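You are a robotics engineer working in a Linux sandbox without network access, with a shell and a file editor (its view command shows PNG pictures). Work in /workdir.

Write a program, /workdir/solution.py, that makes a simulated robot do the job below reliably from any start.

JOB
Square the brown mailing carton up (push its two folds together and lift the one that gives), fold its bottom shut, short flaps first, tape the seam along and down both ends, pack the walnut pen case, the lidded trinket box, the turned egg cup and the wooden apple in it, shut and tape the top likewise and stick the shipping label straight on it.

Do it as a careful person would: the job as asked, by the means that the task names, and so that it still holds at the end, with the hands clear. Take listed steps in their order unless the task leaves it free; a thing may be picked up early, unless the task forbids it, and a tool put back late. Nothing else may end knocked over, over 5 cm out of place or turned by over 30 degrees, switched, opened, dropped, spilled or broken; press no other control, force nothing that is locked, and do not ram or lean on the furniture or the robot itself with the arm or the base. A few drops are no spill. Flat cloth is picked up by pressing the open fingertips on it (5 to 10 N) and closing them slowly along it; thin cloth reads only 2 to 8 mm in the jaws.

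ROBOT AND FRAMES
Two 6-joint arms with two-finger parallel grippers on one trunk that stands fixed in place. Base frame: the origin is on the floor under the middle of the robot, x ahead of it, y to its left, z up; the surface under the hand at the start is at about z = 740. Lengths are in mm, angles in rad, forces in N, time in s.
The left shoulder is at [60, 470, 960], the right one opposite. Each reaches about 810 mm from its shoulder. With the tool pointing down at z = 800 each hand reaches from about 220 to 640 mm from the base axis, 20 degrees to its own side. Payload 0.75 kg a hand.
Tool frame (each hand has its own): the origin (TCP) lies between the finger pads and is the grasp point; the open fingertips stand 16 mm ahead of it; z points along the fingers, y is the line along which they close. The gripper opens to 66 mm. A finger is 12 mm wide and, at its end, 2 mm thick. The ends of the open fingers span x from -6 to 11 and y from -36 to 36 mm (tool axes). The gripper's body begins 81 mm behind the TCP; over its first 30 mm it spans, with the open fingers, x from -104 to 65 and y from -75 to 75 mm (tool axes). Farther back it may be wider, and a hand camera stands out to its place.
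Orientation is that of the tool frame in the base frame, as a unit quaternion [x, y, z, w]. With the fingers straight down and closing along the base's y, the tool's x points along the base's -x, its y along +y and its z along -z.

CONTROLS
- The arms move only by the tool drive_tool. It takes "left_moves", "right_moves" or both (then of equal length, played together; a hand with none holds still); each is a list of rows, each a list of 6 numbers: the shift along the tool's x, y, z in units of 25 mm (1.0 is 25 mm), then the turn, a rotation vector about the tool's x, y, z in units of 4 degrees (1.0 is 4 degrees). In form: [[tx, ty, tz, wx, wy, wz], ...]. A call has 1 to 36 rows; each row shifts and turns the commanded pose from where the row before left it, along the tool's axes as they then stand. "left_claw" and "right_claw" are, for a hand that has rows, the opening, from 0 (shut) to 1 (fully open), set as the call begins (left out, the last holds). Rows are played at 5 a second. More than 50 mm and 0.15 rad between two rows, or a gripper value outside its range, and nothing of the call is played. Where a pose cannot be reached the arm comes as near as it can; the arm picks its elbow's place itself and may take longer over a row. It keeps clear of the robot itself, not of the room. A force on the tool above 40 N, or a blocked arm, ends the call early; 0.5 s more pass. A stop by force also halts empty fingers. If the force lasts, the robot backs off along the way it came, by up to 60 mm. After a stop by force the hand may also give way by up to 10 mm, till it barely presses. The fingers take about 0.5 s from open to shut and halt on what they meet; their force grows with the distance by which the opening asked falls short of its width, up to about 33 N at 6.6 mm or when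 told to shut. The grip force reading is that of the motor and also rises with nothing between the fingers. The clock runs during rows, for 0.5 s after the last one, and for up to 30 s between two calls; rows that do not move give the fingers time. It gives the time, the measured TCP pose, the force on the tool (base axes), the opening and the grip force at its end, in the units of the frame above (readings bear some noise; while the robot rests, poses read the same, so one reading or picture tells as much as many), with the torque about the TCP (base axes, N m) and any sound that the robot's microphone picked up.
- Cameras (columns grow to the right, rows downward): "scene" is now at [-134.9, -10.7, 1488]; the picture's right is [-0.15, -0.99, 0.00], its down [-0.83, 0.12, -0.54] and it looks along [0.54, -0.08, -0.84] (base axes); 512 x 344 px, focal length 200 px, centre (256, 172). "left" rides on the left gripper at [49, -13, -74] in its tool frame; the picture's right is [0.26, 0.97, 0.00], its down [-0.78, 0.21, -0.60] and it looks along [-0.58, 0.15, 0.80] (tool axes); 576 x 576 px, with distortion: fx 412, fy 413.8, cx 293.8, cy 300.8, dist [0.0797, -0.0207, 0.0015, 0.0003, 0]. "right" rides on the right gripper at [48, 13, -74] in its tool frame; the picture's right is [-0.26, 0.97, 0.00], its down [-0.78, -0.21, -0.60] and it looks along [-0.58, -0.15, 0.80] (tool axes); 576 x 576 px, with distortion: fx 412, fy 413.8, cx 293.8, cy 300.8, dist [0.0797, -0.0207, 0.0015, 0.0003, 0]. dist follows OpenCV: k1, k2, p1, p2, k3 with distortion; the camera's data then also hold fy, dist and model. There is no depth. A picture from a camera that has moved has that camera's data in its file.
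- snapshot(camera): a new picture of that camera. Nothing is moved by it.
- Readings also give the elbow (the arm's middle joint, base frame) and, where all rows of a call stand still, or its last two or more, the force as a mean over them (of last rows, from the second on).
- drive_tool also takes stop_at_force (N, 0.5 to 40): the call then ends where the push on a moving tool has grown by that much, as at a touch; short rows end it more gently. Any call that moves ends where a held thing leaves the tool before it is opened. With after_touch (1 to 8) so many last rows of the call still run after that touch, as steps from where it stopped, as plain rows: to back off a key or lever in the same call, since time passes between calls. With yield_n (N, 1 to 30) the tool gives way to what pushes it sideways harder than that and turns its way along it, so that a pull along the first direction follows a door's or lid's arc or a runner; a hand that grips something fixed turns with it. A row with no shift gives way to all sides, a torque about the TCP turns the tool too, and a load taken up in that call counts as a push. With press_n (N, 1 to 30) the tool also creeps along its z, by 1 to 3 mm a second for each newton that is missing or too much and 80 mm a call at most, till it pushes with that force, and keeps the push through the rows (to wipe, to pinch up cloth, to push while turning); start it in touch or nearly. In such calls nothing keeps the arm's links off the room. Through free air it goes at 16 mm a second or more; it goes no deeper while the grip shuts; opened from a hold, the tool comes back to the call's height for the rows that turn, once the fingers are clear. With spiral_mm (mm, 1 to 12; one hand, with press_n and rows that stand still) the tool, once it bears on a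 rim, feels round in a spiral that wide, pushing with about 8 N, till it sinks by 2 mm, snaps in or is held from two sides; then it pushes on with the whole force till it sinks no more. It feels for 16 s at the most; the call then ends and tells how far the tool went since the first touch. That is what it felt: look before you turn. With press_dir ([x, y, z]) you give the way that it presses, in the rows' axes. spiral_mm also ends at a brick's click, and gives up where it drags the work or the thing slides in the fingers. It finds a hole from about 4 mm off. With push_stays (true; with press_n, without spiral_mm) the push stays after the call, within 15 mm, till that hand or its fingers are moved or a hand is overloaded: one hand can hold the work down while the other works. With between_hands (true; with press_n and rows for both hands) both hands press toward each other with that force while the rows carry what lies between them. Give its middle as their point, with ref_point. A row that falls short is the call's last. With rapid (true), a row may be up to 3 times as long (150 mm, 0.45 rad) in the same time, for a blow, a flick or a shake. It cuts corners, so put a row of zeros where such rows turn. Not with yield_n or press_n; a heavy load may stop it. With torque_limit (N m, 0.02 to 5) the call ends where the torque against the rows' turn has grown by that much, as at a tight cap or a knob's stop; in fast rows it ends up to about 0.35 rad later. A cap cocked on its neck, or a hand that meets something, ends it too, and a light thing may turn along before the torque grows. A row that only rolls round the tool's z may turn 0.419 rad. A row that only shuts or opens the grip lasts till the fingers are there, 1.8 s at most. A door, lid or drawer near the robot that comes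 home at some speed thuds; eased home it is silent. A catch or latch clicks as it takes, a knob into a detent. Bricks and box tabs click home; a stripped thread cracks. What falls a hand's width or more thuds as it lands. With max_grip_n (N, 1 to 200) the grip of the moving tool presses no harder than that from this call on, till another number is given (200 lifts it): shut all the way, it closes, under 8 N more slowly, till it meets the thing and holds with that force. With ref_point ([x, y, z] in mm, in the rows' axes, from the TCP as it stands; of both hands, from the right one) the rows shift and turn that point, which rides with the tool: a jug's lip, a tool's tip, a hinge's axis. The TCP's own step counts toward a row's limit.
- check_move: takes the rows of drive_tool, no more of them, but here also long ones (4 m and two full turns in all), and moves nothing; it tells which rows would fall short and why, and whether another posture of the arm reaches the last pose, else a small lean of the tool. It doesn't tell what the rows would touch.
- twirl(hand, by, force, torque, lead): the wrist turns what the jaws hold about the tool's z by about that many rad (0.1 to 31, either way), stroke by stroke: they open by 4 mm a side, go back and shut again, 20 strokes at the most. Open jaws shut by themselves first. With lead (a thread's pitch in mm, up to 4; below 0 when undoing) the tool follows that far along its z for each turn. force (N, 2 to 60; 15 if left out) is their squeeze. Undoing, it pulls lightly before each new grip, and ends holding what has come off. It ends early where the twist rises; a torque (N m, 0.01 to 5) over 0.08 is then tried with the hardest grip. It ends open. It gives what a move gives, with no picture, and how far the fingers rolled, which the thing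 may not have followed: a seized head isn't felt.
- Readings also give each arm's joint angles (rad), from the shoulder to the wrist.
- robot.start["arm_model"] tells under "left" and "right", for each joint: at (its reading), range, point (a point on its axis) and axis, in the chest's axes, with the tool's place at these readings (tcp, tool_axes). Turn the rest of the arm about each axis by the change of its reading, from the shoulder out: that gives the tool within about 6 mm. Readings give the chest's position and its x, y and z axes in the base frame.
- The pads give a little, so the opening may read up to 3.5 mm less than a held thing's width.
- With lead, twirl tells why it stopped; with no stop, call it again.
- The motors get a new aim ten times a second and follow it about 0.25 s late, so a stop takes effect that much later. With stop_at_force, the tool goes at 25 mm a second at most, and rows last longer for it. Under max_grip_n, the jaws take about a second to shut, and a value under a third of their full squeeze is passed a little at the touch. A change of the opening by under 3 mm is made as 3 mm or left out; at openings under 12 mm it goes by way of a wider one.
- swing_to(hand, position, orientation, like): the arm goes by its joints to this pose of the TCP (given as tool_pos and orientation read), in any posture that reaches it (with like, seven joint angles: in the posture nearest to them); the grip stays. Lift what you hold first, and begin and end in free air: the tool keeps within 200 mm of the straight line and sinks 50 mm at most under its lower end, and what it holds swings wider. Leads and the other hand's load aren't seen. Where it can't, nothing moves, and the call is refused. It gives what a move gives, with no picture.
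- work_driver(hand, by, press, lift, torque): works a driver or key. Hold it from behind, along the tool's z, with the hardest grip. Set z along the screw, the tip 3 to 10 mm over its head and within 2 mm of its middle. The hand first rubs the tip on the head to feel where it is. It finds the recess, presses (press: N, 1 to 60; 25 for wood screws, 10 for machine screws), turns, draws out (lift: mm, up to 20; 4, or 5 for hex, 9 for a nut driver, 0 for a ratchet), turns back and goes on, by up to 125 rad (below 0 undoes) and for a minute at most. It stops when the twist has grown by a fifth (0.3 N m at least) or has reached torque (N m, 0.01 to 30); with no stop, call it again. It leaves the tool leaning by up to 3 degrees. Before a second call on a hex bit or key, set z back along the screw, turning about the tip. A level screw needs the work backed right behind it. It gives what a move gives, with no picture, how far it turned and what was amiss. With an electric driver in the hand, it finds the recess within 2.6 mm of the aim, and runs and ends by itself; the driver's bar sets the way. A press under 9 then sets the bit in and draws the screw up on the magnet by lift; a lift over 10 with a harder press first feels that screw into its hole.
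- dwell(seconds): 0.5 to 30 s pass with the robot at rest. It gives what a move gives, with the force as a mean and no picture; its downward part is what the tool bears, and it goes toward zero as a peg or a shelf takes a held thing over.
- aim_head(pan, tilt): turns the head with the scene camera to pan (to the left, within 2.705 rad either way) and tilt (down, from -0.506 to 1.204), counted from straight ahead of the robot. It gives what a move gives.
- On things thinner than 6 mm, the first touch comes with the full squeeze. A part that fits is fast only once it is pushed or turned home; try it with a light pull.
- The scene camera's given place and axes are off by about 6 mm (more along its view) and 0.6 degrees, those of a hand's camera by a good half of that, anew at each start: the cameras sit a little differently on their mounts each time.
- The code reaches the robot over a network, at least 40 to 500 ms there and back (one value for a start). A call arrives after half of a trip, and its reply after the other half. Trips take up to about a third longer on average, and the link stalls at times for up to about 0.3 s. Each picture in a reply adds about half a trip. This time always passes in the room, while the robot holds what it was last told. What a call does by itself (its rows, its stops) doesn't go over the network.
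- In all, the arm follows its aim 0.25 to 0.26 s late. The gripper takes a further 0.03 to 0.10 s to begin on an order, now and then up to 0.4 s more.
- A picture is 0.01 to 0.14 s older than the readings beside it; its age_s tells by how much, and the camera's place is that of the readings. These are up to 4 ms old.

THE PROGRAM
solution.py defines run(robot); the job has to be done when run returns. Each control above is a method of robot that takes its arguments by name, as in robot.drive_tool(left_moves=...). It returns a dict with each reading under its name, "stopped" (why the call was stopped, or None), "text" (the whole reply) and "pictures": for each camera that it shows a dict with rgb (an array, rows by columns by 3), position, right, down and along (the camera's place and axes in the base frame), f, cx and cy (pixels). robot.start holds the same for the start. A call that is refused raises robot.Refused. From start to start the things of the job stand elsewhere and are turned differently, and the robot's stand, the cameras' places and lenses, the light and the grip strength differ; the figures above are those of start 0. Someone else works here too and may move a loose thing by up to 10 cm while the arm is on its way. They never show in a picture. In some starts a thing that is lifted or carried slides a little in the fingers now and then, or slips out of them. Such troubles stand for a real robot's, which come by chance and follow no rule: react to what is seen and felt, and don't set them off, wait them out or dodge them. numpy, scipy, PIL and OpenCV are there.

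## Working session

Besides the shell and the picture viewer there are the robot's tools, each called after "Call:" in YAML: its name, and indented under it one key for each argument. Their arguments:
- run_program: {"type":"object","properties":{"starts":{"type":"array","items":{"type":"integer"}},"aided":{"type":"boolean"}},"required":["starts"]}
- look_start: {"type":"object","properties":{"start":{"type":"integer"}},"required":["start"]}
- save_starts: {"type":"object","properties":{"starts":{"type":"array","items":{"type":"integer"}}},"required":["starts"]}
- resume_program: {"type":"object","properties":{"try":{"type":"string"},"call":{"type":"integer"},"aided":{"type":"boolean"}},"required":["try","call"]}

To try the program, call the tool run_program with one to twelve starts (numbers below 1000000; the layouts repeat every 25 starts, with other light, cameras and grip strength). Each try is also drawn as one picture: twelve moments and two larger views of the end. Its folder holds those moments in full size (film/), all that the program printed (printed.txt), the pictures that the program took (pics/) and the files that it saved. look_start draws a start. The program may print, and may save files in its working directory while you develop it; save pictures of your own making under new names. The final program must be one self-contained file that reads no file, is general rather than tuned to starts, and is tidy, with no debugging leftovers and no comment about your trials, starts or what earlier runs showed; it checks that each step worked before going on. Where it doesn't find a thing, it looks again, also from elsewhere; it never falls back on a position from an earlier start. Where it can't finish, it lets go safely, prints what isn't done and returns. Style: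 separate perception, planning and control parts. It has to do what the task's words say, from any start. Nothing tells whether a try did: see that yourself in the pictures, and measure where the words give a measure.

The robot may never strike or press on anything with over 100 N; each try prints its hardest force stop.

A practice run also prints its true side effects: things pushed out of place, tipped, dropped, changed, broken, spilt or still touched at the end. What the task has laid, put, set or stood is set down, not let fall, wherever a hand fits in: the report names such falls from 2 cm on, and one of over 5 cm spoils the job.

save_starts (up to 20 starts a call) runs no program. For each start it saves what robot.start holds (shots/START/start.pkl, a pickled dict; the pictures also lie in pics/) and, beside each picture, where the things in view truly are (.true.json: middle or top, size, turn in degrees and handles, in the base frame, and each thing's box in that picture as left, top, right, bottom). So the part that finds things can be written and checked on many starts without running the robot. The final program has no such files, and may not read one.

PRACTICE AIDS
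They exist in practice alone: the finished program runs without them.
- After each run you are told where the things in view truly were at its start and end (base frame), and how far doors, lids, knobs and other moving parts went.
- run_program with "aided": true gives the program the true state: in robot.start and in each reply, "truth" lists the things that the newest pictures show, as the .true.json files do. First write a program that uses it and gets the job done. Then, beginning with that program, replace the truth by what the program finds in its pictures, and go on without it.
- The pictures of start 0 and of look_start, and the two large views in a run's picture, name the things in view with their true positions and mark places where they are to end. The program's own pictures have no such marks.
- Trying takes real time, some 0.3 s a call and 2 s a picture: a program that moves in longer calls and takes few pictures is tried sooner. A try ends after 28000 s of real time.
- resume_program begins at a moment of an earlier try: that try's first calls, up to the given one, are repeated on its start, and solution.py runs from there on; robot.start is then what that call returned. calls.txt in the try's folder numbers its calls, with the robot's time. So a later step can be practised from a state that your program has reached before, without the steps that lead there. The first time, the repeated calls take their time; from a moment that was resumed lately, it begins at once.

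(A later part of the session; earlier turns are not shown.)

```bash
cd /workdir && cat src/70_job.py src/66_taping.py
```

```text
# ======================================================================================
# The job: its steps
# ======================================================================================


class Job:
    def __init__(self, robot):
        self.cell, self.whole_strips = Cell(robot), {"bottom": 0, "top": 0}

    def steps(self):
        cell = self.cell
        return [("look round", self.look_round),
                ("make room", self.make_room),
                ("square the carton up", self.square_up),
                ("stand it bottom up", lambda: stand_up(cell)),
                ("fold the bottom shut", lambda: fold_flaps(cell)),
                ("tape the bottom", lambda: self.tape("bottom")),
                ("tip the carton over", lambda: tip_over(cell)),
                ("stand it upright", lambda: stand_up(cell)),
                ("spread the flaps", lambda: spread_flaps(cell)),
                *[(f"pack the {name}", lambda name=name: pack(cell, name)) for name in ITEMS],
                ("raise the flaps", lambda: raise_flaps(cell)),
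                ("fold the top shut", lambda: fold_flaps(cell)),
                ("tape the top", lambda: self.tape("top")),
                ("take the label", lambda: take_label(cell)),
                ("stick it on", lambda: stick_label(cell)),
                ("press it down", lambda: smooth_label(cell))]

    def look_round(self):
        cell = self.cell
        cell.calibrate()
        cell.seek(LAID_OUT)
        cell.rear = max(600.0, *(part.corners[:, 0].max() for part in blocks_of(cell.things))) + 35
        cell.fixtures = STAND + [backdrop(cell.rear)]
        cell.gun_home = cell.gun_place = cell.things["tape gun"]

    def make_room(self):
        """Puts aside what stands in the way, slides the carton to where both hands reach it, and
        gathers the items at the right hand, so that the carton won't stand between them and it."""
        cell, unfetched, stuck = self.cell, list(ITEMS), ["label"]
        for _ in range(10):
            track_lean(cell)
            cell.seek(LAID_OUT)
            places, room, loose = plan_workplace(cell.left.arm, cell.right.arm, cell.fixtures, cell.table, cell.things,
                                                 cell.carton.place, stuck)
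            loose += [name for name in ITEMS if name not in loose + stuck
                      and (intrudes(gun_room(cell), name, cell.things[name]) or cell.carton.covers(cell.things[name].p))]
            left_over = clear(cell, room, loose)
            stuck += left_over
            for place in () if left_over else places:
                slide(cell, place)
            if not places and not loose:
                far = [name for name in unfetched if not cell.planner(ITEMS).packs_from(name, cell.things[name])
                       or (cell.things[name].p[1] > BESIDE and any(spot.p[1] < BESIDE - 10 for _, spot in good_spots(cell, name, room)[:1]))]
                if not far:
                    return
                unfetched.remove(far[0])
                fetch(cell, far[0], lambda: good_spots(cell, far[0], room), ALL_GRIPS)
        raise Failed("the table doesn't come clear")

    def square_up(self):
        """Opens the flat carton out and folds it so far over that it springs back to square."""
        cell = self.cell
        lean, fold_to = track_lean(cell), 144
        for _ in range(3):
            if lean < 85:
                if lean < 50 and not possible(cell.planner().squaring, cell.carton.place, lean):
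                    self.make_room()
                open_out(cell)
                overfold(cell, fold_to)
                lean = track_lean(cell)
                fold_to = min(fold_to + (91 - lean) * (lean > 60), 158)
        if abs(lean - 90) > 10:
            raise Failed("the carton doesn't come square")

    def tape(self, side):
        cell = self.cell
        if not cell.right.push.any():
            cell.seek(["tape gun"])
        hold_shut(cell)
        take_gun(cell)
        self.whole_strips[side] += TapeRun(cell).lay()
        cell.park(cell.left)
        lay_gun(cell, cell.gun_home if side == "top" else cell.gun_place)
        check_tape(cell)
        if not self.whole_strips[side]:
            raise Failed("the tape has torn")

    def recover(self):
        """Lets go of everything and takes the hands out of the way. False if they don't come free."""
        cell = self.cell
        for hand in (cell.right, cell.left):
            for act in (lambda: release(cell, hand), lambda: cell.park(hand), lambda: cell.body.swing(hand, hand.q)):
                for _ in range(2):
                    if self.attempt("let go", act):
                        break
        return all(hand.held is None or hand.held[0] == "peeled label" for hand in (cell.left, cell.right))

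    def give_up(self):
        """Lets go of the label too."""
        for hand in (self.cell.left, self.cell.right):
            if hand.held and hand.held[0] == "peeled label":
                hand.held = None
                self.recover()

    def attempt(self, what, act):
        try:
            act()
            return True
        except Exception as trouble:    # whatever it is, the hands have to be brought to safety
            print(f"Trouble with the step '{what}': {trouble}.")
            return False

    def do(self, what, step):
        """Tries a step up to eight times. False if it can't be done."""
        for _ in range(8):
            if self.attempt(what, step):
                return True
            if not self.recover():
                break
        return False


def run(robot):
    job = Job(robot)
    steps = job.steps()
    for index, (what, step) in enumerate(steps):
        if not job.do(what, step):
            job.give_up()
            print("Not done: " + ", ".join(what for what, _ in steps[index:]) + ".")
            return
    print("The carton is packed, taped and labelled.")
# ======================================================================================
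# The job: tape and label
# ======================================================================================


class TapeRun:
    """One strip of tape, laid by the right hand with the gun while the left presses on the flaps.
    A stage of it is the roller's x and z in the carton's frame, and the rise of the gun's handle.
    The gun is heard to rip for every few centimetres that stick, and to snap where the tape parts."""

    OUT, TOP = END + ROLLER_RADIUS, LID + ROLLER_RADIUS

    def __init__(self, cell):
        self.cell, self.body, self.hand = cell, cell.body, cell.right
        cell.begin(cell.planner().taping(cell.carton))
        self.carton = cell.track()
        cell.has_slid(self.hand, 3)
        grip = self.hand.held[1].inverse()
        if np.linalg.norm(grip(FINGERTIP * Z) - GUN_GRIP(FINGERTIP * Z)) > 10 or grip.apart(GUN_GRIP)[1] > 20 * DEG:
            raise Failed("the tape gun has slid in the fingers")
        self.way = cell.planner().taping(self.carton, grip)
        self.far_rise, self.near_rise, self.grip = self.way.detail
        self.ahead, self.across = -self.carton.pose.R[:, 0], self.carton.pose.R[:, 1]
        self.hand.point = self.hand.held[1](ROLLER)
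        self.offset = np.zeros(3)    # what the roller's place reads more than it is felt to be
        self.snug = self.hand.gap

    @property
    def twist(self):
        """How far the gun has turned about the tool's z, its handle prying the fingers open."""
        hand, tool = self.hand, self.hand.pose
        torque = np.cross(tool.R @ hand.held[1](GUN_CENTRE), -hand.load * Z) - np.cross(tool.R @ hand.point, hand.push)
        return np.sign(torque @ tool.R[:, 2]) * 5 * DEG * np.clip(hand.gap - self.snug, 0, 4)

    @property
    def give(self):
        """How far the roller has yielded by that."""
        return self.hand.pose.R @ np.cross(self.twist * Z, self.hand.point) @ self.carton.pose.R

    @property
    def roller(self):
        return self.carton.pose.inverse()(self.hand.pose(self.hand.point)) + self.give - self.offset

    def feel(self, at, axis=0, most=16):
        """Notes that the face on which the roller is pressed puts it at that place on the axis."""
        offset = self.offset[axis] + self.roller[axis] - at
        if abs(offset) > most + 6 and self.cell.has_slid(self.hand, 22):
            raise Failed("the tape gun has slid in the fingers")
        self.offset[axis] = np.clip(offset, -most, most)

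    def roll(self, stages, press=None):
        """Goes through stages, pressing the roller on with press. Returns what was heard."""
        mark = len(self.body.sounds)
        way = np.zeros(3) if press is None else unit(press) @ self.carton.pose.R
        for x, z, rise in stages:
            self.snug = min(self.snug, self.hand.gap)
            x, _, z = np.array([x, 0, z]) + self.offset - self.give * (1 - np.abs(way))
            pose = roller_pose(self.carton, x, z, rise - max(self.twist / DEG, 0)) @ self.grip
            self.hand.lean_in(12, 12, press)
            self.body.move({self.hand: pose}, 60, rows=2)
        return self.body.sounds[mark:]

    def ease(self, stage):
        """Goes to a stage with no push but what it takes to stay over the seam."""
        push = self.hand.push @ self.across * self.across
        pose = roller_pose(self.carton, stage[0] + self.offset[0], *stage[1:]) @ self.grip
        self.body.move({self.hand: pose}, 50, rows=2, pushes={self.hand: push})

    def up_far_wall(self):
        out, rise, left = self.OUT, self.far_rise, self.cell.left
        self.body.press({left: left.push * [1, 1, 0] - 16 * Z}, 2)
        for force in (6, 8, 10):
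            self.roll([(out + 10, 8, rise - 15), (out + 6, 6, rise), (out + 4, 4, rise)])
            self.roll([(out, 4, rise)], 0.6 * force * self.ahead)
            self.feel(out)
            self.roll([(out, 4, rise)], force * self.ahead)
            self.feel(out)
            if "rip" in self.roll([(out, z, rise) for z in (8, 19, 30)], force * self.ahead):
                return
            self.ease((out + 12, 25, rise))
        raise Failed("the tape doesn't catch")

    def over_far_edge(self):
        """Lifts the roller over the ends of the long flaps, on which it would hook."""
        out, top, rise = self.OUT, self.TOP, min(self.far_rise - 5, 142)
        self.roll([(out, 38, rise), (out, 45, rise)], 5.5 * self.ahead)
        self.roll([(out, 46, 128)], 1.5 * self.ahead)
        self.feel(out)
        for x in (92, 82):
            self.ease((out + 3, top + 14, 112))
            self.roll([(out - 8, top + 14, 104), (x, top + 13, 96), (x, top + 9, 92)])
            self.roll([(x, top, 90)], -4 * Z)
            self.roll([(x - 4, top, 90)], -8 * Z)
            if self.roller[0] < 100 and self.roller[2] > top - 12:
                return
        raise Failed("the roller doesn't get over the edge")

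    def along_seam(self):
        body, left, force = self.body, self.cell.left, 9.5
        body.move({left: left.aim.shifted(30 * Z)}, 40, pushes={left: 0 * Z})
        aside = self.cell.planner().holding_aside(self.carton)
        self.cell.begin(aside)
        body.move({left: aside[1]}, 40)
        body.press({left: -18 * Z}, 4)
        for x, rise in ((85, 78), (82, 68), (68, 68)):
            self.feel(self.TOP, 2, 11)
            self.roll([(x, self.TOP, rise)], -force * Z)
        for x, rise in zip(range(38, -91, -32), (68, 68, 68, 64, 58)):
            self.offset[0] /= 2    # it was felt with the gun turned far from this
            self.feel(self.TOP, 2, 11)
            force += 1.5 * ("rip" not in self.roll([(x, self.TOP, rise)], -force * Z))
            if force > 13 or self.roller[0] > x + 20:
                raise Failed("the roller doesn't run along the seam")

    def at_near_wall(self, z, off=0):
        return -self.OUT - off, z, near_wall_rise(self.near_rise, z)

    def over_near_edge(self):
        """Rolls on till the roller is felt to drop, and brings it to the wall below the edge."""
        level = max(self.roller[2], self.TOP - 3)
        for x in range(-100, -150, -7):
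            self.roll([(x, self.TOP - 1, 44)], -5.5 * Z)
            if x < -105 and self.roller[2] < level - 7:
                break
        self.offset = X * min(x + self.offset[0] + self.OUT - 6, 0)
        self.ease(self.at_near_wall(45, 4))
        self.roll([self.at_near_wall(43, 3)])
        self.roll([self.at_near_wall(41)], -2.5 * self.ahead)

    def down_near_wall(self):
        """Rolls down, never back, as the pull of the tape keeps the gun from twisting."""
        z, force, heard = 41, 4.8, ""
        while z > 3:
            self.feel(-self.OUT)
            z = max(min(z - 6.5, self.roller[2] - 3), 3)
            heard += self.roll([self.at_near_wall(z)], -force * self.ahead)
            force = min(force + 1.4 * ("rip" not in heard and z < 30), 8)

    def cut(self):
        """Tilts the blade into the tape, and draws the gun away."""
        for (z, force), angle in itertools.product(((4, 3.5), (16, 5), (28, 6)), (41, 49, 56, 62, 68)):
            if self.roll([(-self.OUT, z, angle)], -force * self.ahead).endswith("snap"):
                break
        self.body.move({self.hand: self.way[-1]}, 30, pushes={self.hand: 0 * Z})
        if not self.body.sounds.endswith("snap"):
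            raise Failed("the blade doesn't cut the tape")

    def lay(self):
        """Lays the strip. False if it has parted on the way."""
        body, left = self.body, self.cell.left
        self.up_far_wall()
        body.sounds = ""
        self.over_far_edge()
        self.along_seam()
        self.over_near_edge()
        whole = "snap" not in body.sounds
        self.down_near_wall()
        self.cut()
        self.hand.point = np.zeros(3)
        body.move({self.hand: self.way[-1].shifted(60 * Z)}, 50)
        body.press({left: 0 * Z}, 2)
        body.move({left: left.retreat(90)})
        return whole


def check_tape(cell):
    """Looks at the seam from both ends. Glare may hide the tape on top from one of them. The roller
    can be pressed harder on the far end, so a near end that is still bare is to become the far one."""
    cell.park()
    carton, seam, ends = cell.track(), [], []
    for end, hand in ((-1, cell.left), (1, cell.right)):
        outward, across = end * carton.pose.R[:, 0], carton.pose.R[:, 1]
        directions = [outward + up * Z + side * across for up in (1.0, 1.5) for side in (0, -0.4, 0.4)]
        view = cell.look_at([hand], carton.pose([end * (END - 15), 0, LID]), 280, directions) or cell.eyes.view()
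        cell.park(hand)
        seam.append(taped_share(view, carton, [[x, 0, LID] for x in range(-95, 100, 10)]))
        ends.append(taped_share(view, carton, [[end * END, 0, z] for z in range(16, 44, 5)]))
    if ends[0] < 0.7 <= ends[1]:
        cell.carton = carton.reversed()
    if min(max(seam), *ends) < 0.7:
        raise Failed("the tape isn't on all of the seam")


def take_label(cell):
    """Peels the label off its feeder, and holds it over the carton."""
    body = cell.body
    cell.park()
    cell.track()
    cell.seek(["label"])
    hand, (way,) = cell.approach("label", lambda: [cell.planner(["label"]).peeling(cell.things["label"], cell.carton)])
    body.settle(hand)
    body.arrive(hand, way[1], 40)
    body.claw(0, hand)
    if hand.gap > 3:
        raise Failed("the fingers have caught the feeder")
    body.move({hand: way[2]}, 20)
    body.move({hand: way[3]}, 40)
    hand.held, pose = ("peeled label", way.detail.inverse()), cell.things["label"]
    cell.begin(cell.planner().stickings(hand.arm, way.detail, cell.carton)[0][1])
    left_behind = find_on_table(cell.eyes.view(), THINGS["label"].looks, 2 * np.pi, pose)
    if left_behind and left_behind.apart(pose)[0] < 12:
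        hand.held = None
        raise Failed("the fingers missed the label")


def stick_label(cell):
    """Lays the label along the seam, and lets go of it once the other hand presses on its far end."""
    body, hand = cell.body, cell.left if cell.left.held else cell.right
    if not hand.held:
        return
    plans = cell.planner().stickings(hand.arm, hand.held[1].inverse(), cell.track())
    if not plans:
        raise Failed("there is no room or reach to lay the label")
    _, lay, press = plans[0]
    cell.begin(lay)
    body.settle(hand)
    body.move({hand: lay[1:-1]}, 20)
    cell.label, hand.held = lay.detail, None
    body.settle(hand)
    presser = cell.begin(press)
    dab(body, presser, press[1])
    body.claw(lay.gap, hand)
    body.move({hand: hand.aim.shifted(lay.detail.R @ [-25, 0, 2])}, 15)
    body.move({hand: hand.retreat(70)})
    body.move({presser: press[0]}, 30, pushes={presser: 0 * Z})


def dab(body, hand, pose):
    """Presses the fingertips down at pose."""
    body.move({hand: pose.shifted(24 * Z)}, 60)
    body.move({hand: pose.shifted(2 * Z)}, 30)
    body.bear_down(hand, 6)


def smooth_label(cell):
    """Looks where the label lies, presses all of it down, and checks that it is straight."""
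    body = cell.body
    for look in (True, False):
        cell.park()
        view = cell.look_at(cell.free_hands(), cell.label.p, 260, [Z, Z - 0.4 * X, Z - X]) or cell.eyes.view()
        seen = find_on_table(view, {"white": [LABEL.corners + (cell.label.p[2] - TABLE) * Z]}, np.pi,
                             on_table(*cell.label.p[:2], cell.label.yaw))
        if not seen:
            raise Failed("the label isn't on the carton")
        cell.label = Pose([*seen.p[:2], cell.label.p[2]], seen.R)
        if look:
            way = cell.planner().smoothing(cell.label)
            hand = cell.alone(way)
            for pose in way[1:]:
                dab(body, hand, pose)
                body.move({hand: pose.shifted(24 * Z)}, 30, pushes={hand: 0 * Z})
            body.move({hand: hand.retreat(80)})
    cell.park()
    if abs(wrap(cell.label.yaw - cell.carton.pose.yaw, np.pi)) > 8 * DEG:
        raise Failed("the label is askew")
```

```bash
cd /workdir && sed -n 1,330p src/46_planner.py
```

```text
# ======================================================================================
# Planning: the hands' ways for each part of the job
# ======================================================================================


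def possible(plan, *arguments):
    """Whether plan finds a way."""
    try:
        plan(*arguments)
        return True
    except Failed:
        return False


class Planner:
    """Chooses ways for the two arms among the given blocks. Raises Failed where there is none."""

    def __init__(self, left, right, blocks):
        self.left, self.right, self.blocks = left, right, list(blocks)

    def way(self, what, arms, options, gap, parts=(), carried=(), enough=25.0):
        """The best of options (cost, poses, detail) for one of the arms, clear of parts too."""
        room, options = Room(self.blocks + list(parts)), list(options)
        ways = [best_way(arm, options, gap, room, carried, enough) for arm in arms]
        if not any(ways):
            raise Failed(f"there is no room or reach to {what}")
        return max(filter(None, ways), key=lambda way: min(way.room, enough) - way.cost)

    def viewing(self, arms, target, distance, directions, parts):
        """A pose, if there is one, from which a hand's camera sees target, in one of the directions from it."""
        ways = []
        for arm in arms:
            options = [(k, [looking(arm, target + distance * unit(direction), target, up, 22 * DEG)], None)
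                       for k, direction in enumerate(directions) for up in (Z, X, -X, Y, -Y)
                       if abs(unit(direction) @ up) < 0.95]
            ways.append(best_way(arm, options, FULL_GAP, Room(self.blocks + parts), enough=40))
        return max(filter(None, ways), key=lambda way: min(way.room, 40) - way.cost, default=None)

    # ---- the carton

    def sliding(self, start, goal, lean=FLAT_LEAN):
        """The open fingertips that press the carton flat and take it from start to goal: on its middle, or to
        turn it, on its end."""
        x, across = (75 + SHORT * np.cos(lean), X) if start.apart(goal)[1] > DEG else (SHORT / 2, Y)
        spots = [tip_at(np.array([x, 0, 11]), axes(-Z, sign * across)) for sign in SIGNS]
        options = [(0, [(start @ spot).backed(55 + SHORT * np.sin(lean)), start @ spot, goal @ spot], None) for spot in spots]
        return self.way("slide the carton", [self.right, self.left], options, FULL_GAP)

    def squaring(self, place, lean=2):
        """The ways of the hand that stops the left fold and of the one that lifts the right, from lean
        on. They cost the more, the longer the lever is on which the soft first joint has to push."""
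        stop = [stop_pose(place, lean, 18, 70), stop_pose(place, lean), stop_pose(place, 90), stop_pose(place, 90).backed(170)]
        first = fold_pose(place, lean).shifted(8 * place.R[:, 0])
        lift = ([first.shifted(70 * Z), first] + [fold_pose(place, each) for each in (25, 50, 78) if each > lean]
                + [fold_pose(place, 78, 5), fold_pose(place, 90, 35)] + [overfold_pose(place, each) for each in (90, 115, 145)])
        ways = []
        for what, arm, poses, gap in (("stop the left fold", self.left, stop, 0),
                                      ("lift the right fold", self.right, lift, FULL_GAP)):
            lever = abs((poses[1].p - arm.shoulder) @ place.R[:, 1])
            ways.append(self.way(what, [arm], [(0.4 * max(lever - 375, 0), poses, None)], gap))
        return ways

    def standing_up(self, carton):
        """A pinch of the lying carton's upper wall that stands it at the place of work."""
        goal = at_work(carton)
        path, options = carry_path(carton, goal, [45, 45, 45, 42, 38, 32, 26, 20, 16]), []
        for more, sign in itertools.product((0, 5), SIGNS):
            grip = carton.placed(Pose()).hinge(2) @ Pose([0, 0, -3], axes(-Z, sign * X))
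            poses = (drawn_back(carton.pose @ grip, ((105, 36 + more), (50, 27 + more), (25, 16 + more)), -carton.pose.R[:, 0])
                     + [pose @ grip for pose in path]
                     + drawn_back(goal.pose @ grip, ((50, 10), (105, 25)), goal.pose.R[:, 0]))
            options.append((3 * more, poses, goal))
        return self.way("stand the carton up", [self.right], options, 56)

    def tipping(self, carton):
        """The two hands' ways that clasp the carton's ends and lay it on its side. Their detail is
        the outward direction of the wall at each pose."""
        path, ways = carry_path(carton, carton.placed(TIPPED).resting(), [22] * 9), []
        for arm, end in ((self.left, -1), (self.right, 1)):
            options = []
            for roll, first, last in itertools.product(range(0, 360, 30), *[(0, -14, 14)] * 2):
                tilts = np.interp(np.arange(len(path)), [1, len(path) - 2], [first, last]) * DEG
                toward = rx(roll * DEG) @ Y
                poses = [pose @ tip_at(np.array([end * END, -24, 26]),
                                       axes(np.sin(tilt) * toward - end * np.cos(tilt) * X, toward),
                                       x=3.8 + 4.6 * np.clip(tilt / 0.1, -1, 1))
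                         for pose, tilt in zip(path, tilts)]
                options.append((0.1 * abs(first - last), [poses[0].backed(25)] + poses + [poses[-1].backed(25)],
                                [end * pose.R[:, 0] for pose in path]))
            ways.append(self.way("tip the carton over", [arm], options, 36))
        return ways

    def spreading(self, carton):
        """The ways that push both long flaps out from inside, opposite each other, as far as there is room."""
        room, pairs = Room(self.blocks), []
        last = {k: next((angle + 4 for angle in range(-104, -121, -4) if room.clearance(
            dots(carton.flap(k, 0, angle * DEG)([[x, 0, FLAP] for x in range(-102, 103, 12)]))) < 5), -120) for k in (0, 2)}
        for along in (55, 65, 45, 35):
            ways = []
            for arm, k, sign in ((self.left, 2, 1), (self.right, 0, -1)):
                poses = [flap_spread(carton, k, angle, sign * along)
                         for angle in np.linspace(carton.flaps[0, k] / DEG + 14, last[k], 10)]
                ways.append(best_way(arm, [(0.4 * abs(along - 55), [poses[0].shifted(45 * Z)] + poses, None)], 0,
                                     Room(self.blocks + carton.blocks(without=[k]))))
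            pairs += [ways] * all(ways)
        if not pairs:
            raise Failed("there is no room or reach to spread the flaps")
        return max(pairs, key=lambda ways: min(min(way.room, 20) - way.cost for way in ways))

    def raising(self, carton):
        """The pinches that bend the long flaps so far that they then stand upright, and draw the carton to its place."""
        ways = []
        for arm, k in ((self.left, 2), (self.right, 0)):
            options, now = [], carton.flaps[0, k] / DEG
            for sign, side in itertools.product(SIGNS, (30, 15, 45)):
                stages = [(carton, angle) for angle in np.linspace(now, UPRIGHT + (UPRIGHT - now) / 3, 9)]
                poses = [flap_pinch(each, k, angle, (50, FLAP - 24), side, sign) for each, angle in stages + [(at_work(carton), UPRIGHT)]]
                options.append((0.3 * abs(side - 30), [poses[0].backed(50)] + poses, None))
            ways.append(self.way("raise the flaps", [arm], options, 26, carton.blocks(without=[k])))
        return ways

    def folding_short(self, carton):
        """The strokes that fold both short flaps: the left with shut fingers, the right with one
        of its open ones, so that it ends as a wedge between the flaps. They are offset so as to
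        push the tube square."""
        angles, parts = (-25, -10, 10, 30, 50, 70, 92), carton.blocks(without=[1, 3])
        shut, spread, offset = [], [], np.clip(1.2 * (90 - carton.lean / DEG), -6, 6)
        for sign, most in itertools.product(SIGNS, (80, 70, 60)):
            stages = zip(angles, (51, 51, 51, 51, 48, 45, 42), np.minimum((80, 80, 75, 58, 46, 42, 42), most))
            shut.append((0.5 * (80 - most), flap_stroke(carton, 3, offset + 22, stages, sign * X), None))
            stages = zip(angles, (51, 51, 51, 51, 56, 61, 63), np.minimum((80, 80, 72, 55, 36, 16, 0), most))
            spread.append((0.5 * (80 - most), flap_stroke(carton, 1, offset - 22, stages, sign * X, sign * 34), None))
        parts = [part for part in parts if part.size[0] > SHORT + 10]
        return (self.way("fold the near short flap", [self.left], shut, 0, parts),
                self.way("fold the far short flap", [self.right], spread, FULL_GAP, parts))

    def pinching_long(self, carton):
        """The left hand's pinch on the end of its long flap, which folds that over the short ones."""
        options = []
        for side, sign in itertools.product((90, 80, 70, 60, 40, 30), SIGNS):
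            spot = ry(side * DEG) @ [0, 0, -26] + [LONG / 2 - 2.5, 0, FLAP - 14 * (side / 90) ** 2]
            poses = [flap_pinch(carton, 2, angle, spot[::2], side, sign)
                     for angle in [*np.linspace(carton.flaps[0, 2] / DEG, 62, 9), 40]]
            options.append((0.15 * abs(90 - side), [poses[0].backed(45)] + poses + [poses[-1].backed(45)], None))
        return self.way("pinch the long flap", [self.left], options, 36)

    def pushing_long(self, carton, along, gap):
        """The right hand's stroke that folds the other long flap, at that place along it. Its detail is the flap's angles."""
        angles, options = np.linspace(min(carton.flaps[0, 0] / DEG, 30) - 16, 92, 9), []
        for most, sign in itertools.product((36, 28, 20), SIGNS):
            stages = zip(angles, np.linspace(56, 52, 9), np.clip(85 - angles, 6, most))
            options.append((0.8 * (36 - most), flap_stroke(carton, 0, along, stages, sign * Y), angles))
        return self.way("fold the long flap", [self.right], options, gap)

    def holding_shut(self, carton):
        """The left hand's stroke that presses its long flap down with one finger, and ends with the other
        finger across the seam."""
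        options = [(0.3 * (45 - most), [
            tips_on_flap(carton, 2, angle, (72, 53), carton.pose.R @ rx(-min(90 - angle, most) * DEG) @ ry(-15 * DEG) @ axes(-Z, -X), y=18)
            for angle in range(0, 91, 15)], None) for most in (45, 35, 25)]
        return self.way("hold the flaps down", [self.left], options, 34)

    def holding_aside(self, carton):
        """The left hand's way down on its long flap, out of the gun's path."""
        pose = tip_at(carton.pose([-60, 58, LID]), carton.pose.R @ rx(-35 * DEG) @ axes(-Z, -Y), x=-0.8)
        return self.way("hold the carton", [self.left], [(0, [pose.shifted(25 * Z), pose], None)], 40)

    def turning(self, carton):
        """The two hands' ways that turn the shut carton toward its place by opposite corners, as far as they
        reach. Their detail is the carton as it then stands."""
        room, home, plans = Room(self.blocks), at_work(carton).pose, []

        def clearance(points):    # as high up as the label hangs
            return room.clearance(dots([[x, y, TABLE + FEEDER_TOP] for x, y, _ in points]))

        middle = max((home.p - [x, y, 0] for x in (0, 8, 16, 24) for y in (0, 12, 24)),
                     key=lambda p: min(clearance([p]), 142) - 0.1 * np.linalg.norm(p - home.p))
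        turn_left = wrap(home.yaw - carton.pose.yaw)
        ways_round = [turn_left] + [turn_left - np.copysign(2 * np.pi, turn_left)] * int(abs(turn_left) > 160 * DEG)
        for whole, most, first in itertools.product(ways_round, (95, 70, 45, 25), range(4)):
            by, ways = np.clip(whole, -most * DEG, most * DEG), []
            track = [carton.placed(carton.pose.toward(Pose(middle, rz(by) @ carton.pose.R), share)) for share in np.linspace(0, 1, 8)]
            stages = [(track[0], 10), *[(each, 0) for each in track[1:]], (track[-1], 10)]
            for arm, k in ((self.left, first), (self.right, (first + 2) % 4)):
                options = []
                for lean, tilt, sign in itertools.product((0, 20, -20), (0, 15, -15), SIGNS):
                    poses = [behind_corner(each, k, np.sign(by), tilt, lean, sign, off) for each, off in stages]
                    options.append((0.1 * abs(tilt) + 0.4 * abs(lean),
                                    [poses[0].shifted(45 * Z)] + poses + [poses[-1].shifted(45 * Z)], track[-1]))
                ways.append(best_way(arm, options, 0, room, enough=15))
                if not ways[-1]:
                    break
            if all(ways) and min(map(ball_gap, ways[0].balls, ways[1].balls)) > 15:
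                corners = np.concatenate([each.boxes().reshape(-1, 3) for each in track[1:]])
                plans.append((min(way.merit for way in ways) + 0.3 * abs(by) / DEG + 3 * min(clearance(corners), 10), ways))
        if not plans:
            raise Failed("there is no room or reach to turn the carton")
        return max(plans, key=lambda plan: plan[0])[1]

    # ---- tape and label

    def taking_gun(self, pose, grip=GUN_GRIP):
        """The way that lifts the gun. If it can be, the wrist is bent backward, as it is for taping;
        the forearm only rolls that far if the tool leans a little."""
        choices = sorted((0.12 * abs(swing - 20) + 0.6 * abs(lean - 5) + 0.1 * abs(pull), lean, swing, pull) for lean, swing, pull
                         in itertools.product((0, 5, 8, 11, 14, 18), (-40, -10, 10, 20, 30, 40, 55, 75, 100, 130), (0, 50, -60)))

        def options():
            return ((cost, gun_lift(pose, grip, *choice), None) for cost, *choice in choices)

        way = best_way(self.right, options(), 50, Room(self.blocks), enough=14, backward=True)
        return way if way and way.room > 5 else self.way("take the tape gun", [self.right], options(), 50, enough=14)

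    def taping(self, carton, grip=GUN_GRIP):
        """The gun's way over the carton. Its detail is the handle's rise on the far wall and on the near
        one, and the grip to reckon with: a twist of the gun may be left as it is, wholly or in part.
        The more squarely the handle points at a wall, the harder the fingers can press the roller on."""
        out, options = END + ROLLER_RADIUS, []
        for far, near, share in itertools.product((160, 148, 138), (12, 18, 24, 29, 33, 37), (0, 0.3, 0.6)):
            R = grip.toward(GUN_GRIP, share).R
            reckoned = Pose(ROLLER - R @ grip.inverse()(ROLLER), R)
            stages = [(out + 15, 8, 110), (out, 2, far), (out, 25, far), (out, 50, 120), (90, 76, 92), (85, 64, 68), (-26, 64, 68),
                      (-90, 64, 58), (-out, 43, near_wall_rise(near, 43)), (-out, 2, near), (-out, 2, 62), (-out - 50, 14, 62)]
            if roller_pose(carton, *stages[1])(ROLL)[2] > TABLE + ROLL_RADIUS:
                cost = 1.2 * (near - 12) + 0.5 * (160 - far) + 2 * reckoned.apart(grip)[1] / DEG + share
                options.append((cost, [roller_pose(carton, *stage) @ reckoned for stage in stages], (far, near, reckoned)))
        return self.way("tape the seam", [self.right], sorted(options, key=lambda option: option[0]), GUN.width,
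                        carried=GUN.blocks_at(grip.inverse()), enough=12)

    def peeling(self, pose, carton):
        """The way that takes the label off its feeder so that it can be stuck on. Its detail is the grip."""
        plans = []
        for arm, sign, side in itertools.product((self.left, self.right), SIGNS, range(-75, 76, 15)):
            grip = label_grip(side, sign)
            pinch = label_pinch(pose, grip)
            takes = [(0.2 * (70 - back) + 0.15 * abs(side), [pinch.backed(back), pinch, pinch.shifted(pose.R @ [-8, 0, 20]),
                                                             pinch.shifted(100 * Z).backed(back - 20)], grip) for back in (70, 40)]
            take = best_way(arm, takes, 30, Room(self.blocks + carton.blocks()), enough=15)
            for merit, lay, _ in self.stickings(arm, grip, carton)[:1] if take else ():
                plans.append((merit + take.merit - 2 * np.abs(take.start - lay.start).max(), take))
        if not plans:
            raise Failed("there is no room or reach to move the label")
        return max(plans, key=lambda plan: plan[0])[1]

    def stickings(self, arm, grip, carton):
        """(merit, the way that brings the label down, that of the other hand, which presses its far
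        end), best first. The ways' detail is the label's pose on the carton."""
        plans = []
        for heading, flap in itertools.product((0, np.pi), SIGNS):
            goal = carton.pose @ Pose([0, 33 * flap, LID], rz(heading))
            descent = label_descent(goal, grip)
            lay = best_way(arm, [(0, [descent[0].shifted(25 * Z)] + descent + [descent[-1].backed(90)], goal)],
                           8, Room(self.blocks))
            press = lay and best_way(self.left if arm is self.right else self.right,
                                     label_presses(goal, [38]), 30, Room(self.blocks))
            if press and ball_gap(lay.balls[-2], press.balls[1]) > 5:
                plans.append((lay.merit + press.merit + flap, lay, press))
        return sorted(plans, key=lambda plan: -plan[0])

    def smoothing(self, pose):
        """The way that presses the label, which lies at pose, down from end to end."""
        return self.way("press the label down", [self.left, self.right], label_presses(pose, [38, 12, -14, -40]), 30)

    # ---- the items

    def takes(self, thing, pose, room, tilts):
        """(the tool's pose on the item, way) for the ways to take it, cheapest first. A way's detail
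        is the item's pose. From under something, it is lifted aslant."""
        lifts = [45 * Z] + [rz(45 * k * DEG) @ [-35, 0, 45] for k in (0, 1, -1, 2, -2, 3, -3, 4)]
        lift = next((lift for lift in lifts if room.clearance(dots(pose.shifted(lift)(thing.skin))) > 6), lifts[0])
        for (cost, grip), arm in itertools.product(grips(thing, tilts), (self.right, self.left)):
            options = ((cost, [(each @ grip).backed(105), each @ grip, (each @ grip).shifted(lift)], each)
                       for each in alike(pose, thing.symmetry) if arm.may_reach(pose.p))
            take = best_way(arm, options, min(thing.width + 18, FULL_GAP), room, enough=12)
            if take:
                yield grip, take

    def putting(self, arm, thing, grip, goals, parts, rise=20):
        """The way that sets an item, held by grip, at the best of goals (cost, pose), or None."""
        options = ((cost, [(each @ grip).shifted(35 * Z).backed(rise), (each @ grip).shifted(35 * Z),
                           each @ grip, (each @ grip).backed(rise + 45)], each)
                   for cost, goal in goals if arm.may_reach(goal.p) for each in alike(goal, thing.symmetry))
        return best_way(arm, options, thing.width + 8, Room(self.blocks + parts), enough=12)

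    def moving(self, thing, pose, goals, parts, tilts, rise=20):
        """The ways that take an item at pose and set it at the best of goals (cost, pose), or None."""
        best, top = None, -np.inf
        for grip, take in self.takes(thing, pose, Room(self.blocks + parts), tilts) if goals else ():
            if 24 - take.cost - goals[0][0] <= top:
                break
            put = self.putting(take.arm, thing, grip, goals, parts, rise)
            if put and put.start[4] * take.start[4] > 0:
                score = min(take.room, 12) + min(put.room, 12) - take.cost - put.cost
                if score > top:
                    best, top = (take, put), score
        return best

    def raking(self, thing, pose, parts, loose=()):
        """A list with the way, if there is one, of shut fingers that hook behind one end of a long item
        and swing it nearer. The item may nudge the loose blocks. The way's detail holds its poses."""

        def remote(pose):    # how far the wrist has to go to grip it
            return min(np.linalg.norm(pose(170 * end * X) - self.right.shoulder) for end in SIGNS)

        fixed, room, options = Room(self.blocks + parts), Room([*self.blocks, *parts, *loose]), []
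        for each, end, angle in itertools.product(alike(pose, np.pi), SIGNS, (55, 40, 25)):
            track = [each.turned(-end * a * DEG * Z, each(-60 * end * X)) for a in np.linspace(0, angle, 5)]
            gain = remote(each) - remote(track[-1])
            swept = dots(np.concatenate([on(thing.skin) for on in track[1:]]))
            nudge = max(4 - room.clearance(swept), 0) if gain > angle and fixed.clearance(swept) > 4 else np.inf
            if nudge < 18:
                for tilt, skew, sign in itertools.product((15, 25, 35, 45, 52), (0, 25, -25), SIGNS):
                    hook = edge_at(np.array([52 * end, 20, 26]), rz(skew * DEG) @ rx(tilt * DEG) @ axes(-Z, sign * Y), 16, -sign)
                    behind = hook.shifted(8 * Y)
                    poses = [(each @ behind).shifted(55 * Z), each @ behind, *[on @ hook for on in track[1:]],
                             (track[-1] @ behind).shifted(55 * Z)]
                    options.append((0.5 * tilt + 0.1 * abs(skew) - 0.1 * gain + nudge, poses, track))
        return list(filter(None, [best_way(self.right, options, 0, room, enough=15)]))

    def packs_from(self, name, pose):
        """Whether an item at pose can be packed once the carton stands open, or at least be moved by the right hand."""
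        thing, carton = THINGS[name], open_carton().folded(1.2 * SPREAD)
        parts = carton.blocks()
        return (any(take.arm is self.right and take.room > 8
                    for _, take in self.takes(thing, pose, Room(self.blocks + parts), ALL_GRIPS))
                or bool(self.moving(thing, pose, slot(carton, name), parts, UPRIGHT_GRIPS, 100)))


# ======================================================================================
# Planning: the use of the table
```

```bash
cd /workdir && sed -n 100,190p src/25_things.py; cat tmp/e131.py; cat ex/dev.py
```

```text
        return on_table(*self.wall(0).p[:2], self.pose.yaw)

    def reversed(self):
        """The same carton, with x toward its other end."""
        return Carton(self.pose @ Pose(R=rz(np.pi)), self.lean, self.flaps[:, [2, 3, 0, 1]])

    def over(self):
        """The same carton, with the other end as the one that is worked on."""
        return Carton(self.pose @ Pose(R=rx(np.pi)), np.pi - self.lean, self.flaps[::-1, [2, 1, 0, 3]])


def lying_carton(place, lean):
    """The carton on its front wall, with the bottom as the end that is worked on. place lies
    under that wall's middle, with x from the left fold to the right one and y to the top."""
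    middle = [np.cos(lean) * SHORT / 2, 0, np.sin(lean) * SHORT / 2 + CARD]
    return Carton(place @ Pose(middle, rx(np.pi / 2)), lean)


FLAT_LEAN = 2 * DEG
FLAT_BOXES = lying_carton(Pose(), FLAT_LEAN).boxes()
FLAT_MIDDLE = np.array([SHORT / 2, 0, 5])
LID, FLOOR, END = HEIGHT / 2 + CARD / 2, 1.5 * CARD - HEIGHT / 2, LONG / 2 + CARD    # of the shut carton


def lathe(profile, x=0.0, y=0.0):
    """Points on a round solid, from (radius, height) pairs."""
    angles = np.arange(36) * np.pi / 18
    return np.array([[x + r * np.cos(a), y + r * np.sin(a), z] for r, z in profile for a in angles])


class Thing:
    """A loose thing, in a frame that lies on the table under its middle: the blocks that it
    fills, and what it looks like as {colour: convex solids}. symmetry is the least turn that
    leaves it the same (0 if round). It is gripped along its y, where it is width wide, at
    height hold and depth behind the fingertips."""

    def __init__(self, blocks, looks, symmetry=0.0, width=0.0, hold=0.0, depth=0.0):
        self.blocks, self.looks, self.symmetry = blocks, looks, symmetry
        self.width, self.hold, self.depth = width, hold, depth
        self.skin = np.concatenate([part.skin for part in blocks])

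    def blocks_at(self, pose):
        return [part.placed(pose) for part in self.blocks]


def round_item(width, height, colour, profiles, hold, depth):
    return Thing([block([-width / 2, -width / 2, 0], [width / 2, width / 2, height], width / 2)],
                 {colour: [lathe(profile) for profile in profiles]}, 0.0, width, hold, depth)


def blocks_of(things, without=()):
    """The blocks of things ({name: pose})."""
    return [part for name, pose in things.items() if name not in without for part in THINGS[name].blocks_at(pose)]


PEN_CASE = block([-72, -20, 0], [72, 20, 26])
LABEL, FEEDER_TOP = block([-50, -30, -0.2], [50, 30, 0]), 75.0
HANDLE = block([-153, -27, 15], [-24, -6, 43])
ROLLER, ROLLER_RADIUS = np.array([141.5, -50.7, 29.0]), 12.0
ROLL, ROLL_RADIUS = np.array([36, 9.5, 29.0]), 54.0
GUN_CENTRE, GUN_WEIGHT = np.array([25, 0, 29.0]), 5.0
THINGS = {
    "tape gun": Thing([block([-154, -28, 13], [-20, -5, 45]), block([-19, -46, 0], [91, 64, 56], 54),
                       block([60, -63, 0], [154, -20, 56])],
                      {"red": [HANDLE.corners, lathe([(37, 53)], 36, 9.5)],
                       "tape": [lathe([(54, 5), (54, 53)], 36, 9.5)]}, 2 * np.pi, 21),
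    "label": Thing([block([-27, -61, 0], [94, 61, FEEDER_TOP]), LABEL.placed(Pose(Z * FEEDER_TOP))],
                   {"white": [LABEL.corners + Z * FEEDER_TOP]}, 2 * np.pi),
    "peeled label": Thing([block([-50, -32, -24], [54, 32, 10])], {"white": [LABEL.corners]}, 2 * np.pi),
    "trinket box": round_item(52, 43, "purple", [[(25, 0), (26, 27), (23, 34), (4, 43)]], 22, 9),
    "apple": round_item(54, 41, "orange", [[(13, 0), (23, 7), (27, 19), (24, 31), (15, 38)]], 19, 8),
    "pen case": Thing([PEN_CASE], {"walnut": [PEN_CASE.corners]}, np.pi, 40, 19, 8),
    "egg cup": round_item(44, 42, "pale", [[(19, 0), (19, 4), (8, 14)], [(8, 12), (18, 24), (22, 42)]], 39, 13)}
ITEMS = ("pen case", "trinket box", "egg cup", "apple")
LAID_OUT = ("tape gun", "label", "trinket box", "apple", "pen case", "egg cup")
GUN = THINGS["tape gun"]
GUN_ON_EDGE = [Pose([0, 29 * sign, height], ry(pitch * DEG) @ rx(sign * SQUARE))    # how else it can come to rest
               for sign, pitch, height in ((1, -7, 45), (-1, -16, 49))]

TABLE_TOP = block([-400, -1500, 600], [1500, 1500, TABLE])
STAND = [block([-400, -800, 770], [198, 800, 838]),      # what the robot keeps out of: its platform and shoulders
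         *[block([60 - r, y - r, 826], [60 + r, y + r, top], 85) for y in (-470, 470) for r, top in ((115, 920), (85, 1000))]]
UNSEEN = block([0, -900, TABLE], [900, 900, 850])        # what things may fill till they are found


def backdrop(front):
    """The room behind x = front, where the board with the instructions leans."""
    return block([0, -900, 0], [400, 900, 330]).placed(Pose([front, 0, TABLE], ry(20 * DEG)))
exec(open('/workdir/tools/pure.py').read())
import json,sys,glob
from PIL import Image
for r in GUN_ON_EDGE:
    p=r(GUN.skin); print('low',p[:,2].min().round(1),'handle end',r(HANDLE.corners)[:,2].min().round(1),'roll',(r(ROLL)[2]-54).round(1),'roller',(r(ROLLER)[2]-12).round(1), r([0,0,29]).round(1))
def load(p):
    d=json.load(open(p+'.json')); d['rgb']=np.array(Image.open(p+'.png').convert('RGB')); return d
def cands(v,looks):
    o=[]
    for rough,match in itertools.islice(search(v,looks,on_table(450,-150),np.arange(-15,15)*6*DEG,WORK_AREA,v.covered(()),0.8),2):
        pose,m2=next(search(v,looks,rough,np.arange(-2,3)*3*DEG,near(rough,20),v.covered(()),0.8))
        x,e,f=fit_outlines([v],lambda x: placed_looks(looks,on_table(*x)),[*pose.p[:2],pose.yaw],[15,15,.15],8,())
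        o.append('%4d %4d %3d m%.2f'%(x[0],x[1],x[2]/DEG,m2+f/2*(f>.3 and max(e[:2])<5)))
    return o[0]
fs=[f[:-4] for f in sorted(glob.glob('runs/085_start131/pics/*.png'),key=lambda f:int(f.split('/')[-1].split('_')[0]))]
fs=[f for f in fs if 1008<int(f.split('/')[-1].split('_')[0])<1066 or int(f.split('/')[-1].split('_')[0]) in (932,47,48,927)]
for f in fs:
    v=View(load(f),None if 'scene' in f else f.split('_')[-1])
    px=v.project(np.array([[500,-530,780.]]))
    if not v.holds(px,10)[0]: continue
    print(f.split('/')[-1],'flat',cands(v,GUN.looks),*[' | edge '+cands(v,placed_looks({c:s[:1] for c,s in GUN.looks.items()},r)) for r in GUN_ON_EDGE])


# ---------------------------------------------------------------- development harness
import pickle, os, sys, json, time, glob, traceback
np.set_printoptions(precision=1, suppress=True, linewidth=220)
DEV = dict(src=None, call=0, stop=None, last=None, quiet=False)
class _P(pickle.Pickler):
    def persistent_id(s, o):
        if isinstance(o, Tap): return 'TAP'
        return o.__name__ if isinstance(o, type) and globals().get(o.__name__) is o else None
class _U(pickle.Unpickler):
    def persistent_load(s, n): return globals()[n]
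def dump(o, path):
    with open(path, 'wb') as f: _P(f).dump(o)
def undump(path): return _U(open(path, 'rb')).load()
def rundir(k):
    a, _, b = str(k).partition('_'); return glob.glob('/workdir/runs/%03d_start%s' % (int(a), b or '*'))[0]
def chain(k):
    """[(folder, first own call, last call used)] from the oldest on"""
    out, upto = [], 10 ** 9
    while k is not None:
        d = rundir(k); m = json.load(open(d + '/parent.json')); out.insert(0, (d, m['call'], upto)); k, upto = m['src'], min(upto, m['call'])
    return out
def records(k):
    R = {}
    for d, a, b in chain(k):
        with open(d + '/rec.pkl', 'rb') as f:
            while True:
                try: r = pickle.load(f)
                except Exception: break
                if r[0] <= b: R[r[0]] = r[1:]
    return R
def packed(rep):
    rep = dict(rep)
    if rep.get('pictures'): rep['pictures'] = {k: dict(p, rgb=cv2.imencode('.png', np.asarray(p['rgb']), [cv2.IMWRITE_PNG_COMPRESSION, 1])[1]) for k, p in rep['pictures'].items()}
    return rep
def unpacked(rep):
    rep = dict(rep)
    if rep.get('pictures'): rep['pictures'] = {k: dict(p, rgb=cv2.imdecode(p['rgb'], 1)) for k, p in rep['pictures'].items()}
    return rep
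class Ended(BaseException): pass
LOGF = None
def log(*a):
    global LOGF
    if DEV['quiet']: return
    LOGF = LOGF or open('log.txt', 'w')
    print(TAP.n, *a, file=LOGF, flush=True)
class Tap:
    def __init__(s, robot, rec):
        s.r, s.rec, s.n, s.T, s.t, s.W = robot, rec, 0, {}, 0, Pose(); s.Refused = robot.Refused
        s.start = unpacked(rec[0][2]) if rec else robot.start; s.f = open('rec.pkl', 'wb'); s.note(s.start); s.warned = 0
        if not rec: pickle.dump((0, 'start', {}, packed(s.start)), s.f)
    def note(s, rep):
        s.t = rep.get('time', s.t)
        for t in rep.get('truth') or []: s.T[t['name'].replace('brown mailing carton', 'c').strip()] = dict(t, n=s.n)
    def __getattr__(s, k):
        if k.startswith('__'): raise AttributeError(k)
        def f(**a):
            if s.n < DEV['call']:
                s.n += 1; name, args, rep = s.rec[s.n]
                same = name == k and set(args) == set(a) and all(np.shape(a[x]) == np.shape(args[x]) and (isinstance(a[x], str) or np.allclose(a[x], args[x], atol=.02)) for x in a)
                if not same:
                    print('REPLAY DIVERGES at', s.n, name, k); raise Ended
                if isinstance(rep, str): raise s.Refused(rep)
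                rep = unpacked(rep)
            else:
                if DEV['stop'] and s.n >= DEV['stop']: raise Ended
                try: rep = getattr(s.r, k)(**a)
                except s.Refused as e:
                    s.n += DEV.get('refused_counts', 1); log('REFUSED', k, e); pickle.dump((s.n, k, a, str(e)), s.f); raise
                s.n += 1; pickle.dump((s.n, k, a, packed(rep)), s.f); s.f.flush()
            s.note(rep)
            if rep.get('stopped'): log('STOP', rep['stopped'])
            elif k != 'snapshot':
                for l in rep.get('text', '').split('\n'):
                    if l and 'joints allow' not in l and 'stops so far' not in l and not l.startswith(('time', 'left_', 'right_', 'chest', 'head pan')): log('TEXT', l[:160])
            else: log('snap', a['camera'], angles())
            return rep
        return f
def angles():
    return ' '.join('%s=%.0f' % (''.join(w[0] for w in k.split()[1:]), t['now']) for k, t in sorted(TAP.T.items()) if 'now' in t and k[:2] == 'c ' and t['n'] == TAP.n)
def where():
    f, out = sys._getframe(2), []
    while f and len(out) < 2:
        if f.f_code.co_name not in ('follow', 'move', 'press', 'w', 'travel', 'go', 'alone', '<listcomp>', '<dictcomp>', '<genexpr>', '<lambda>'): out.append('%s:%d' % (f.f_code.co_name, f.f_lineno))
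        f = f.f_back
    return '<'.join(out)
def wrap_(cls, name, after):
    old = getattr(cls, name) if cls else globals()[name]
    def w(*a, **k):
        t = time.process_time()
        try: r = old(*a, **k)
        except Failed as e:
            after(e, time.process_time() - t, *a, **k); raise
        after(r, time.process_time() - t, *a, **k); return r
    setattr(cls, name, w) if cls else globals().__setitem__(name, w)
def _follow(r, t, b, paths, *a, **k):
    log('t%.0f' % TAP.t, where(), *['| %s %s lag %s F %s push %s gap %.1f' % (h.name[0], h.pose(h.point), h.lag, np.round(h.force).astype(int), h.push, h.gap) for h in paths])
TRUE = {'tape gun': 'red tape gun', 'label': 'shipping label', 'trinket box': 'lidded trinket box', 'apple': 'wooden apple', 'pen case': 'walnut pen case', 'egg cup': 'turned egg cup'}
def _sight(r, t, c, name, view, *a, **k):
    T = TAP.T.get(TRUE[name]); P = c.things.get(name); e = ''
    if T and P and r is True:
        Q = TAP.W @ Pose(T['centre'], rz((T['yaw'] + 90 * (name == 'label')) * DEG)); s = THINGS[name].symmetry
        e = 'err %s %.1f age %d' % ((P.p - Q.p)[:2], wrap(P.yaw - Q.yaw, s) / DEG if s else 0, TAP.n - T['n'])
    log('SIGHT', name, view.hand, r, P and P.p[:2], P and round(P.yaw / DEG), e, '%.1fs' % t)
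def carton_error(c):
    mine = np.array([b.pose.p for b in c.blocks()[::3]]); e = []
    for k in ('c', 'c right wall', 'c back wall', 'c left wall'):
        T = TAP.T.get(k)
        if T and T['n'] >= TAP.n - 3:
            d = mine - TAP.W(T['centre']); e.append(d[np.linalg.norm(d, axis=1).argmin()])
    T = TAP.T.get('c')
    return 'err %s spread %.1f yaw %.1f' % (np.mean(e, 0), np.abs(e - np.mean(e, 0)).max(), wrap(c.pose.yaw - TAP.W.yaw - T['yaw'] * DEG, np.pi) / DEG) if e and T else ''
def _track(r, t, c, *h, **k):
    if isinstance(r, Failed): return log('TRACK FAILED', where())
    log('TRACK', where(), r.pose.p, 'yaw %.1f lean %.1f' % (r.pose.yaw / DEG, r.lean / DEG), np.round(r.flaps[0] / DEG), carton_error(r), '%.1fs' % t)
def _cal(r, t, c):
    if isinstance(r, Failed): return
    T = TAP.T.get('c')
    if T: TAP.W = c.carton.place @ on_table(*T['centre'][:2], T['yaw'] * DEG).inverse()
    log('CAL', c.carton.place.p, c.carton.pose.yaw / DEG, 'W', TAP.W([400, -150, 740]) - [400, -150, 740], TAP.W.yaw / DEG, c.eyes.head_error.p, c.table.tolist(), '%.1fs' % t)
    for h in c.body.hands.values(): log('CAL', h.name, h.arm.errors[:6] / DEG, h.arm.errors[6:9])
wrap_(Body, 'follow', _follow); wrap_(Cell, 'sight', _sight); wrap_(Cell, 'track', _track); wrap_(Cell, 'calibrate', _cal)
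wrap_(None, 'calibrate', lambda r, t, *a: log('CALMISS', np.round(r[1], 1).tolist()))
wrap_(None, 'plan_workplace', lambda r, t, *a: log('WORKPLACE', r if isinstance(r, Failed) else ([(p.p[:2], round(p.yaw / DEG)) for p in r[0]], r[2]), '%.1fs' % t))
wrap_(Planner, 'way', lambda r, t, p, what, *a, **k: where().count('ways:') or not what or log('WAY', what, r if isinstance(r, Failed) else 'room %.0f cost %.0f %s' % (r.room, r.cost, r.arm.name)))
wrap_(Planner, 'moving', lambda r, t, *a, **k: log('MOVING', r and [(w.arm.name, round(w.room), w.detail.p[:2], round(np.arccos(-w[1].R[2, 2]) / DEG)) for w in r], '%.1fs' % t))
wrap_(None, 'is_gone', lambda r, t, *a: log('GONE', r))
wrap_(None, 'smooth_label', lambda r, t, c: log('LABEL', r, c.label and (c.carton.pose.inverse() @ c.label).p, c.label and (c.label.yaw - c.carton.pose.yaw) / DEG))
wrap_(None, 'fit_held', lambda r, t, v, l, tool, held, *a: log('HELD', r and (r.p - held.p, turn_vector(r.R @ held.R.T) / DEG), '%.1fs' % t))
_print = print
def print(*a, **k):
    _print(*a, **k)
    if 'file' not in k and 'TAP' in globals():
        log('PRINT', *a)
        if sys.exc_info()[0]: log('  at', ' > '.join('%s:%d' % (f.name, f.lineno) for f in traceback.extract_tb(sys.exc_info()[2]) if f.name != 'w'))
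def run(robot):
    global TAP, JOB
    rec = records(DEV['src']) if DEV['src'] else None
    json.dump(dict(src=DEV['src'], call=DEV['call']), open('parent.json', 'w'))
    TAP = Tap(robot, rec); first = 0
    cks = sorted((int(f.split('_')[-1][:-4]), f) for d, a, b in (chain(DEV['src']) if rec else []) for f in glob.glob(d + '/ck_*.pkl') if a <= int(f.split('_')[-1][:-4]) <= min(b, DEV.get('frm', DEV['call'])))
    if cks:
        TAP.n = cks[-1][0]; what, JOB, TAP.T, TAP.W, TAP.t = undump(cks[-1][1]); first = [w for w, _ in JOB.steps()].index(what)
        new = Job(TAP)
        for get in (lambda j: j, lambda j: j.cell, lambda j: j.cell.body, lambda j: j.cell.left, lambda j: j.cell.right, lambda j: j.cell.eyes):
            for k, v in vars(get(new)).items(): vars(get(JOB)).setdefault(k, v)
    else: JOB = Job(TAP)
    steps = JOB.steps()
    try:
        for i in range(first, len(steps)):
            what, step = steps[i]
            if TAP.n >= DEV['call']: dump((what, JOB, TAP.T, TAP.W, TAP.t), 'ck_%02d_%04d.pkl' % (i, TAP.n))
            log('STEP', i, what, 't%.0f' % TAP.t)
            if not JOB.do(what, step):
                print('Not done from', what, 'call', TAP.n); return
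            if what == DEV['last']: break
    except Ended: pass
    print('ended at call', TAP.n)
_recover = Job.recover
def recover(job, *a):
    DEV['tries'] = DEV.get('tries', 0) - 1
    print('failed at call', TAP.n)
    if DEV['tries'] < 0: raise Ended
    return _recover(job, *a)
Job.recover = recover
```

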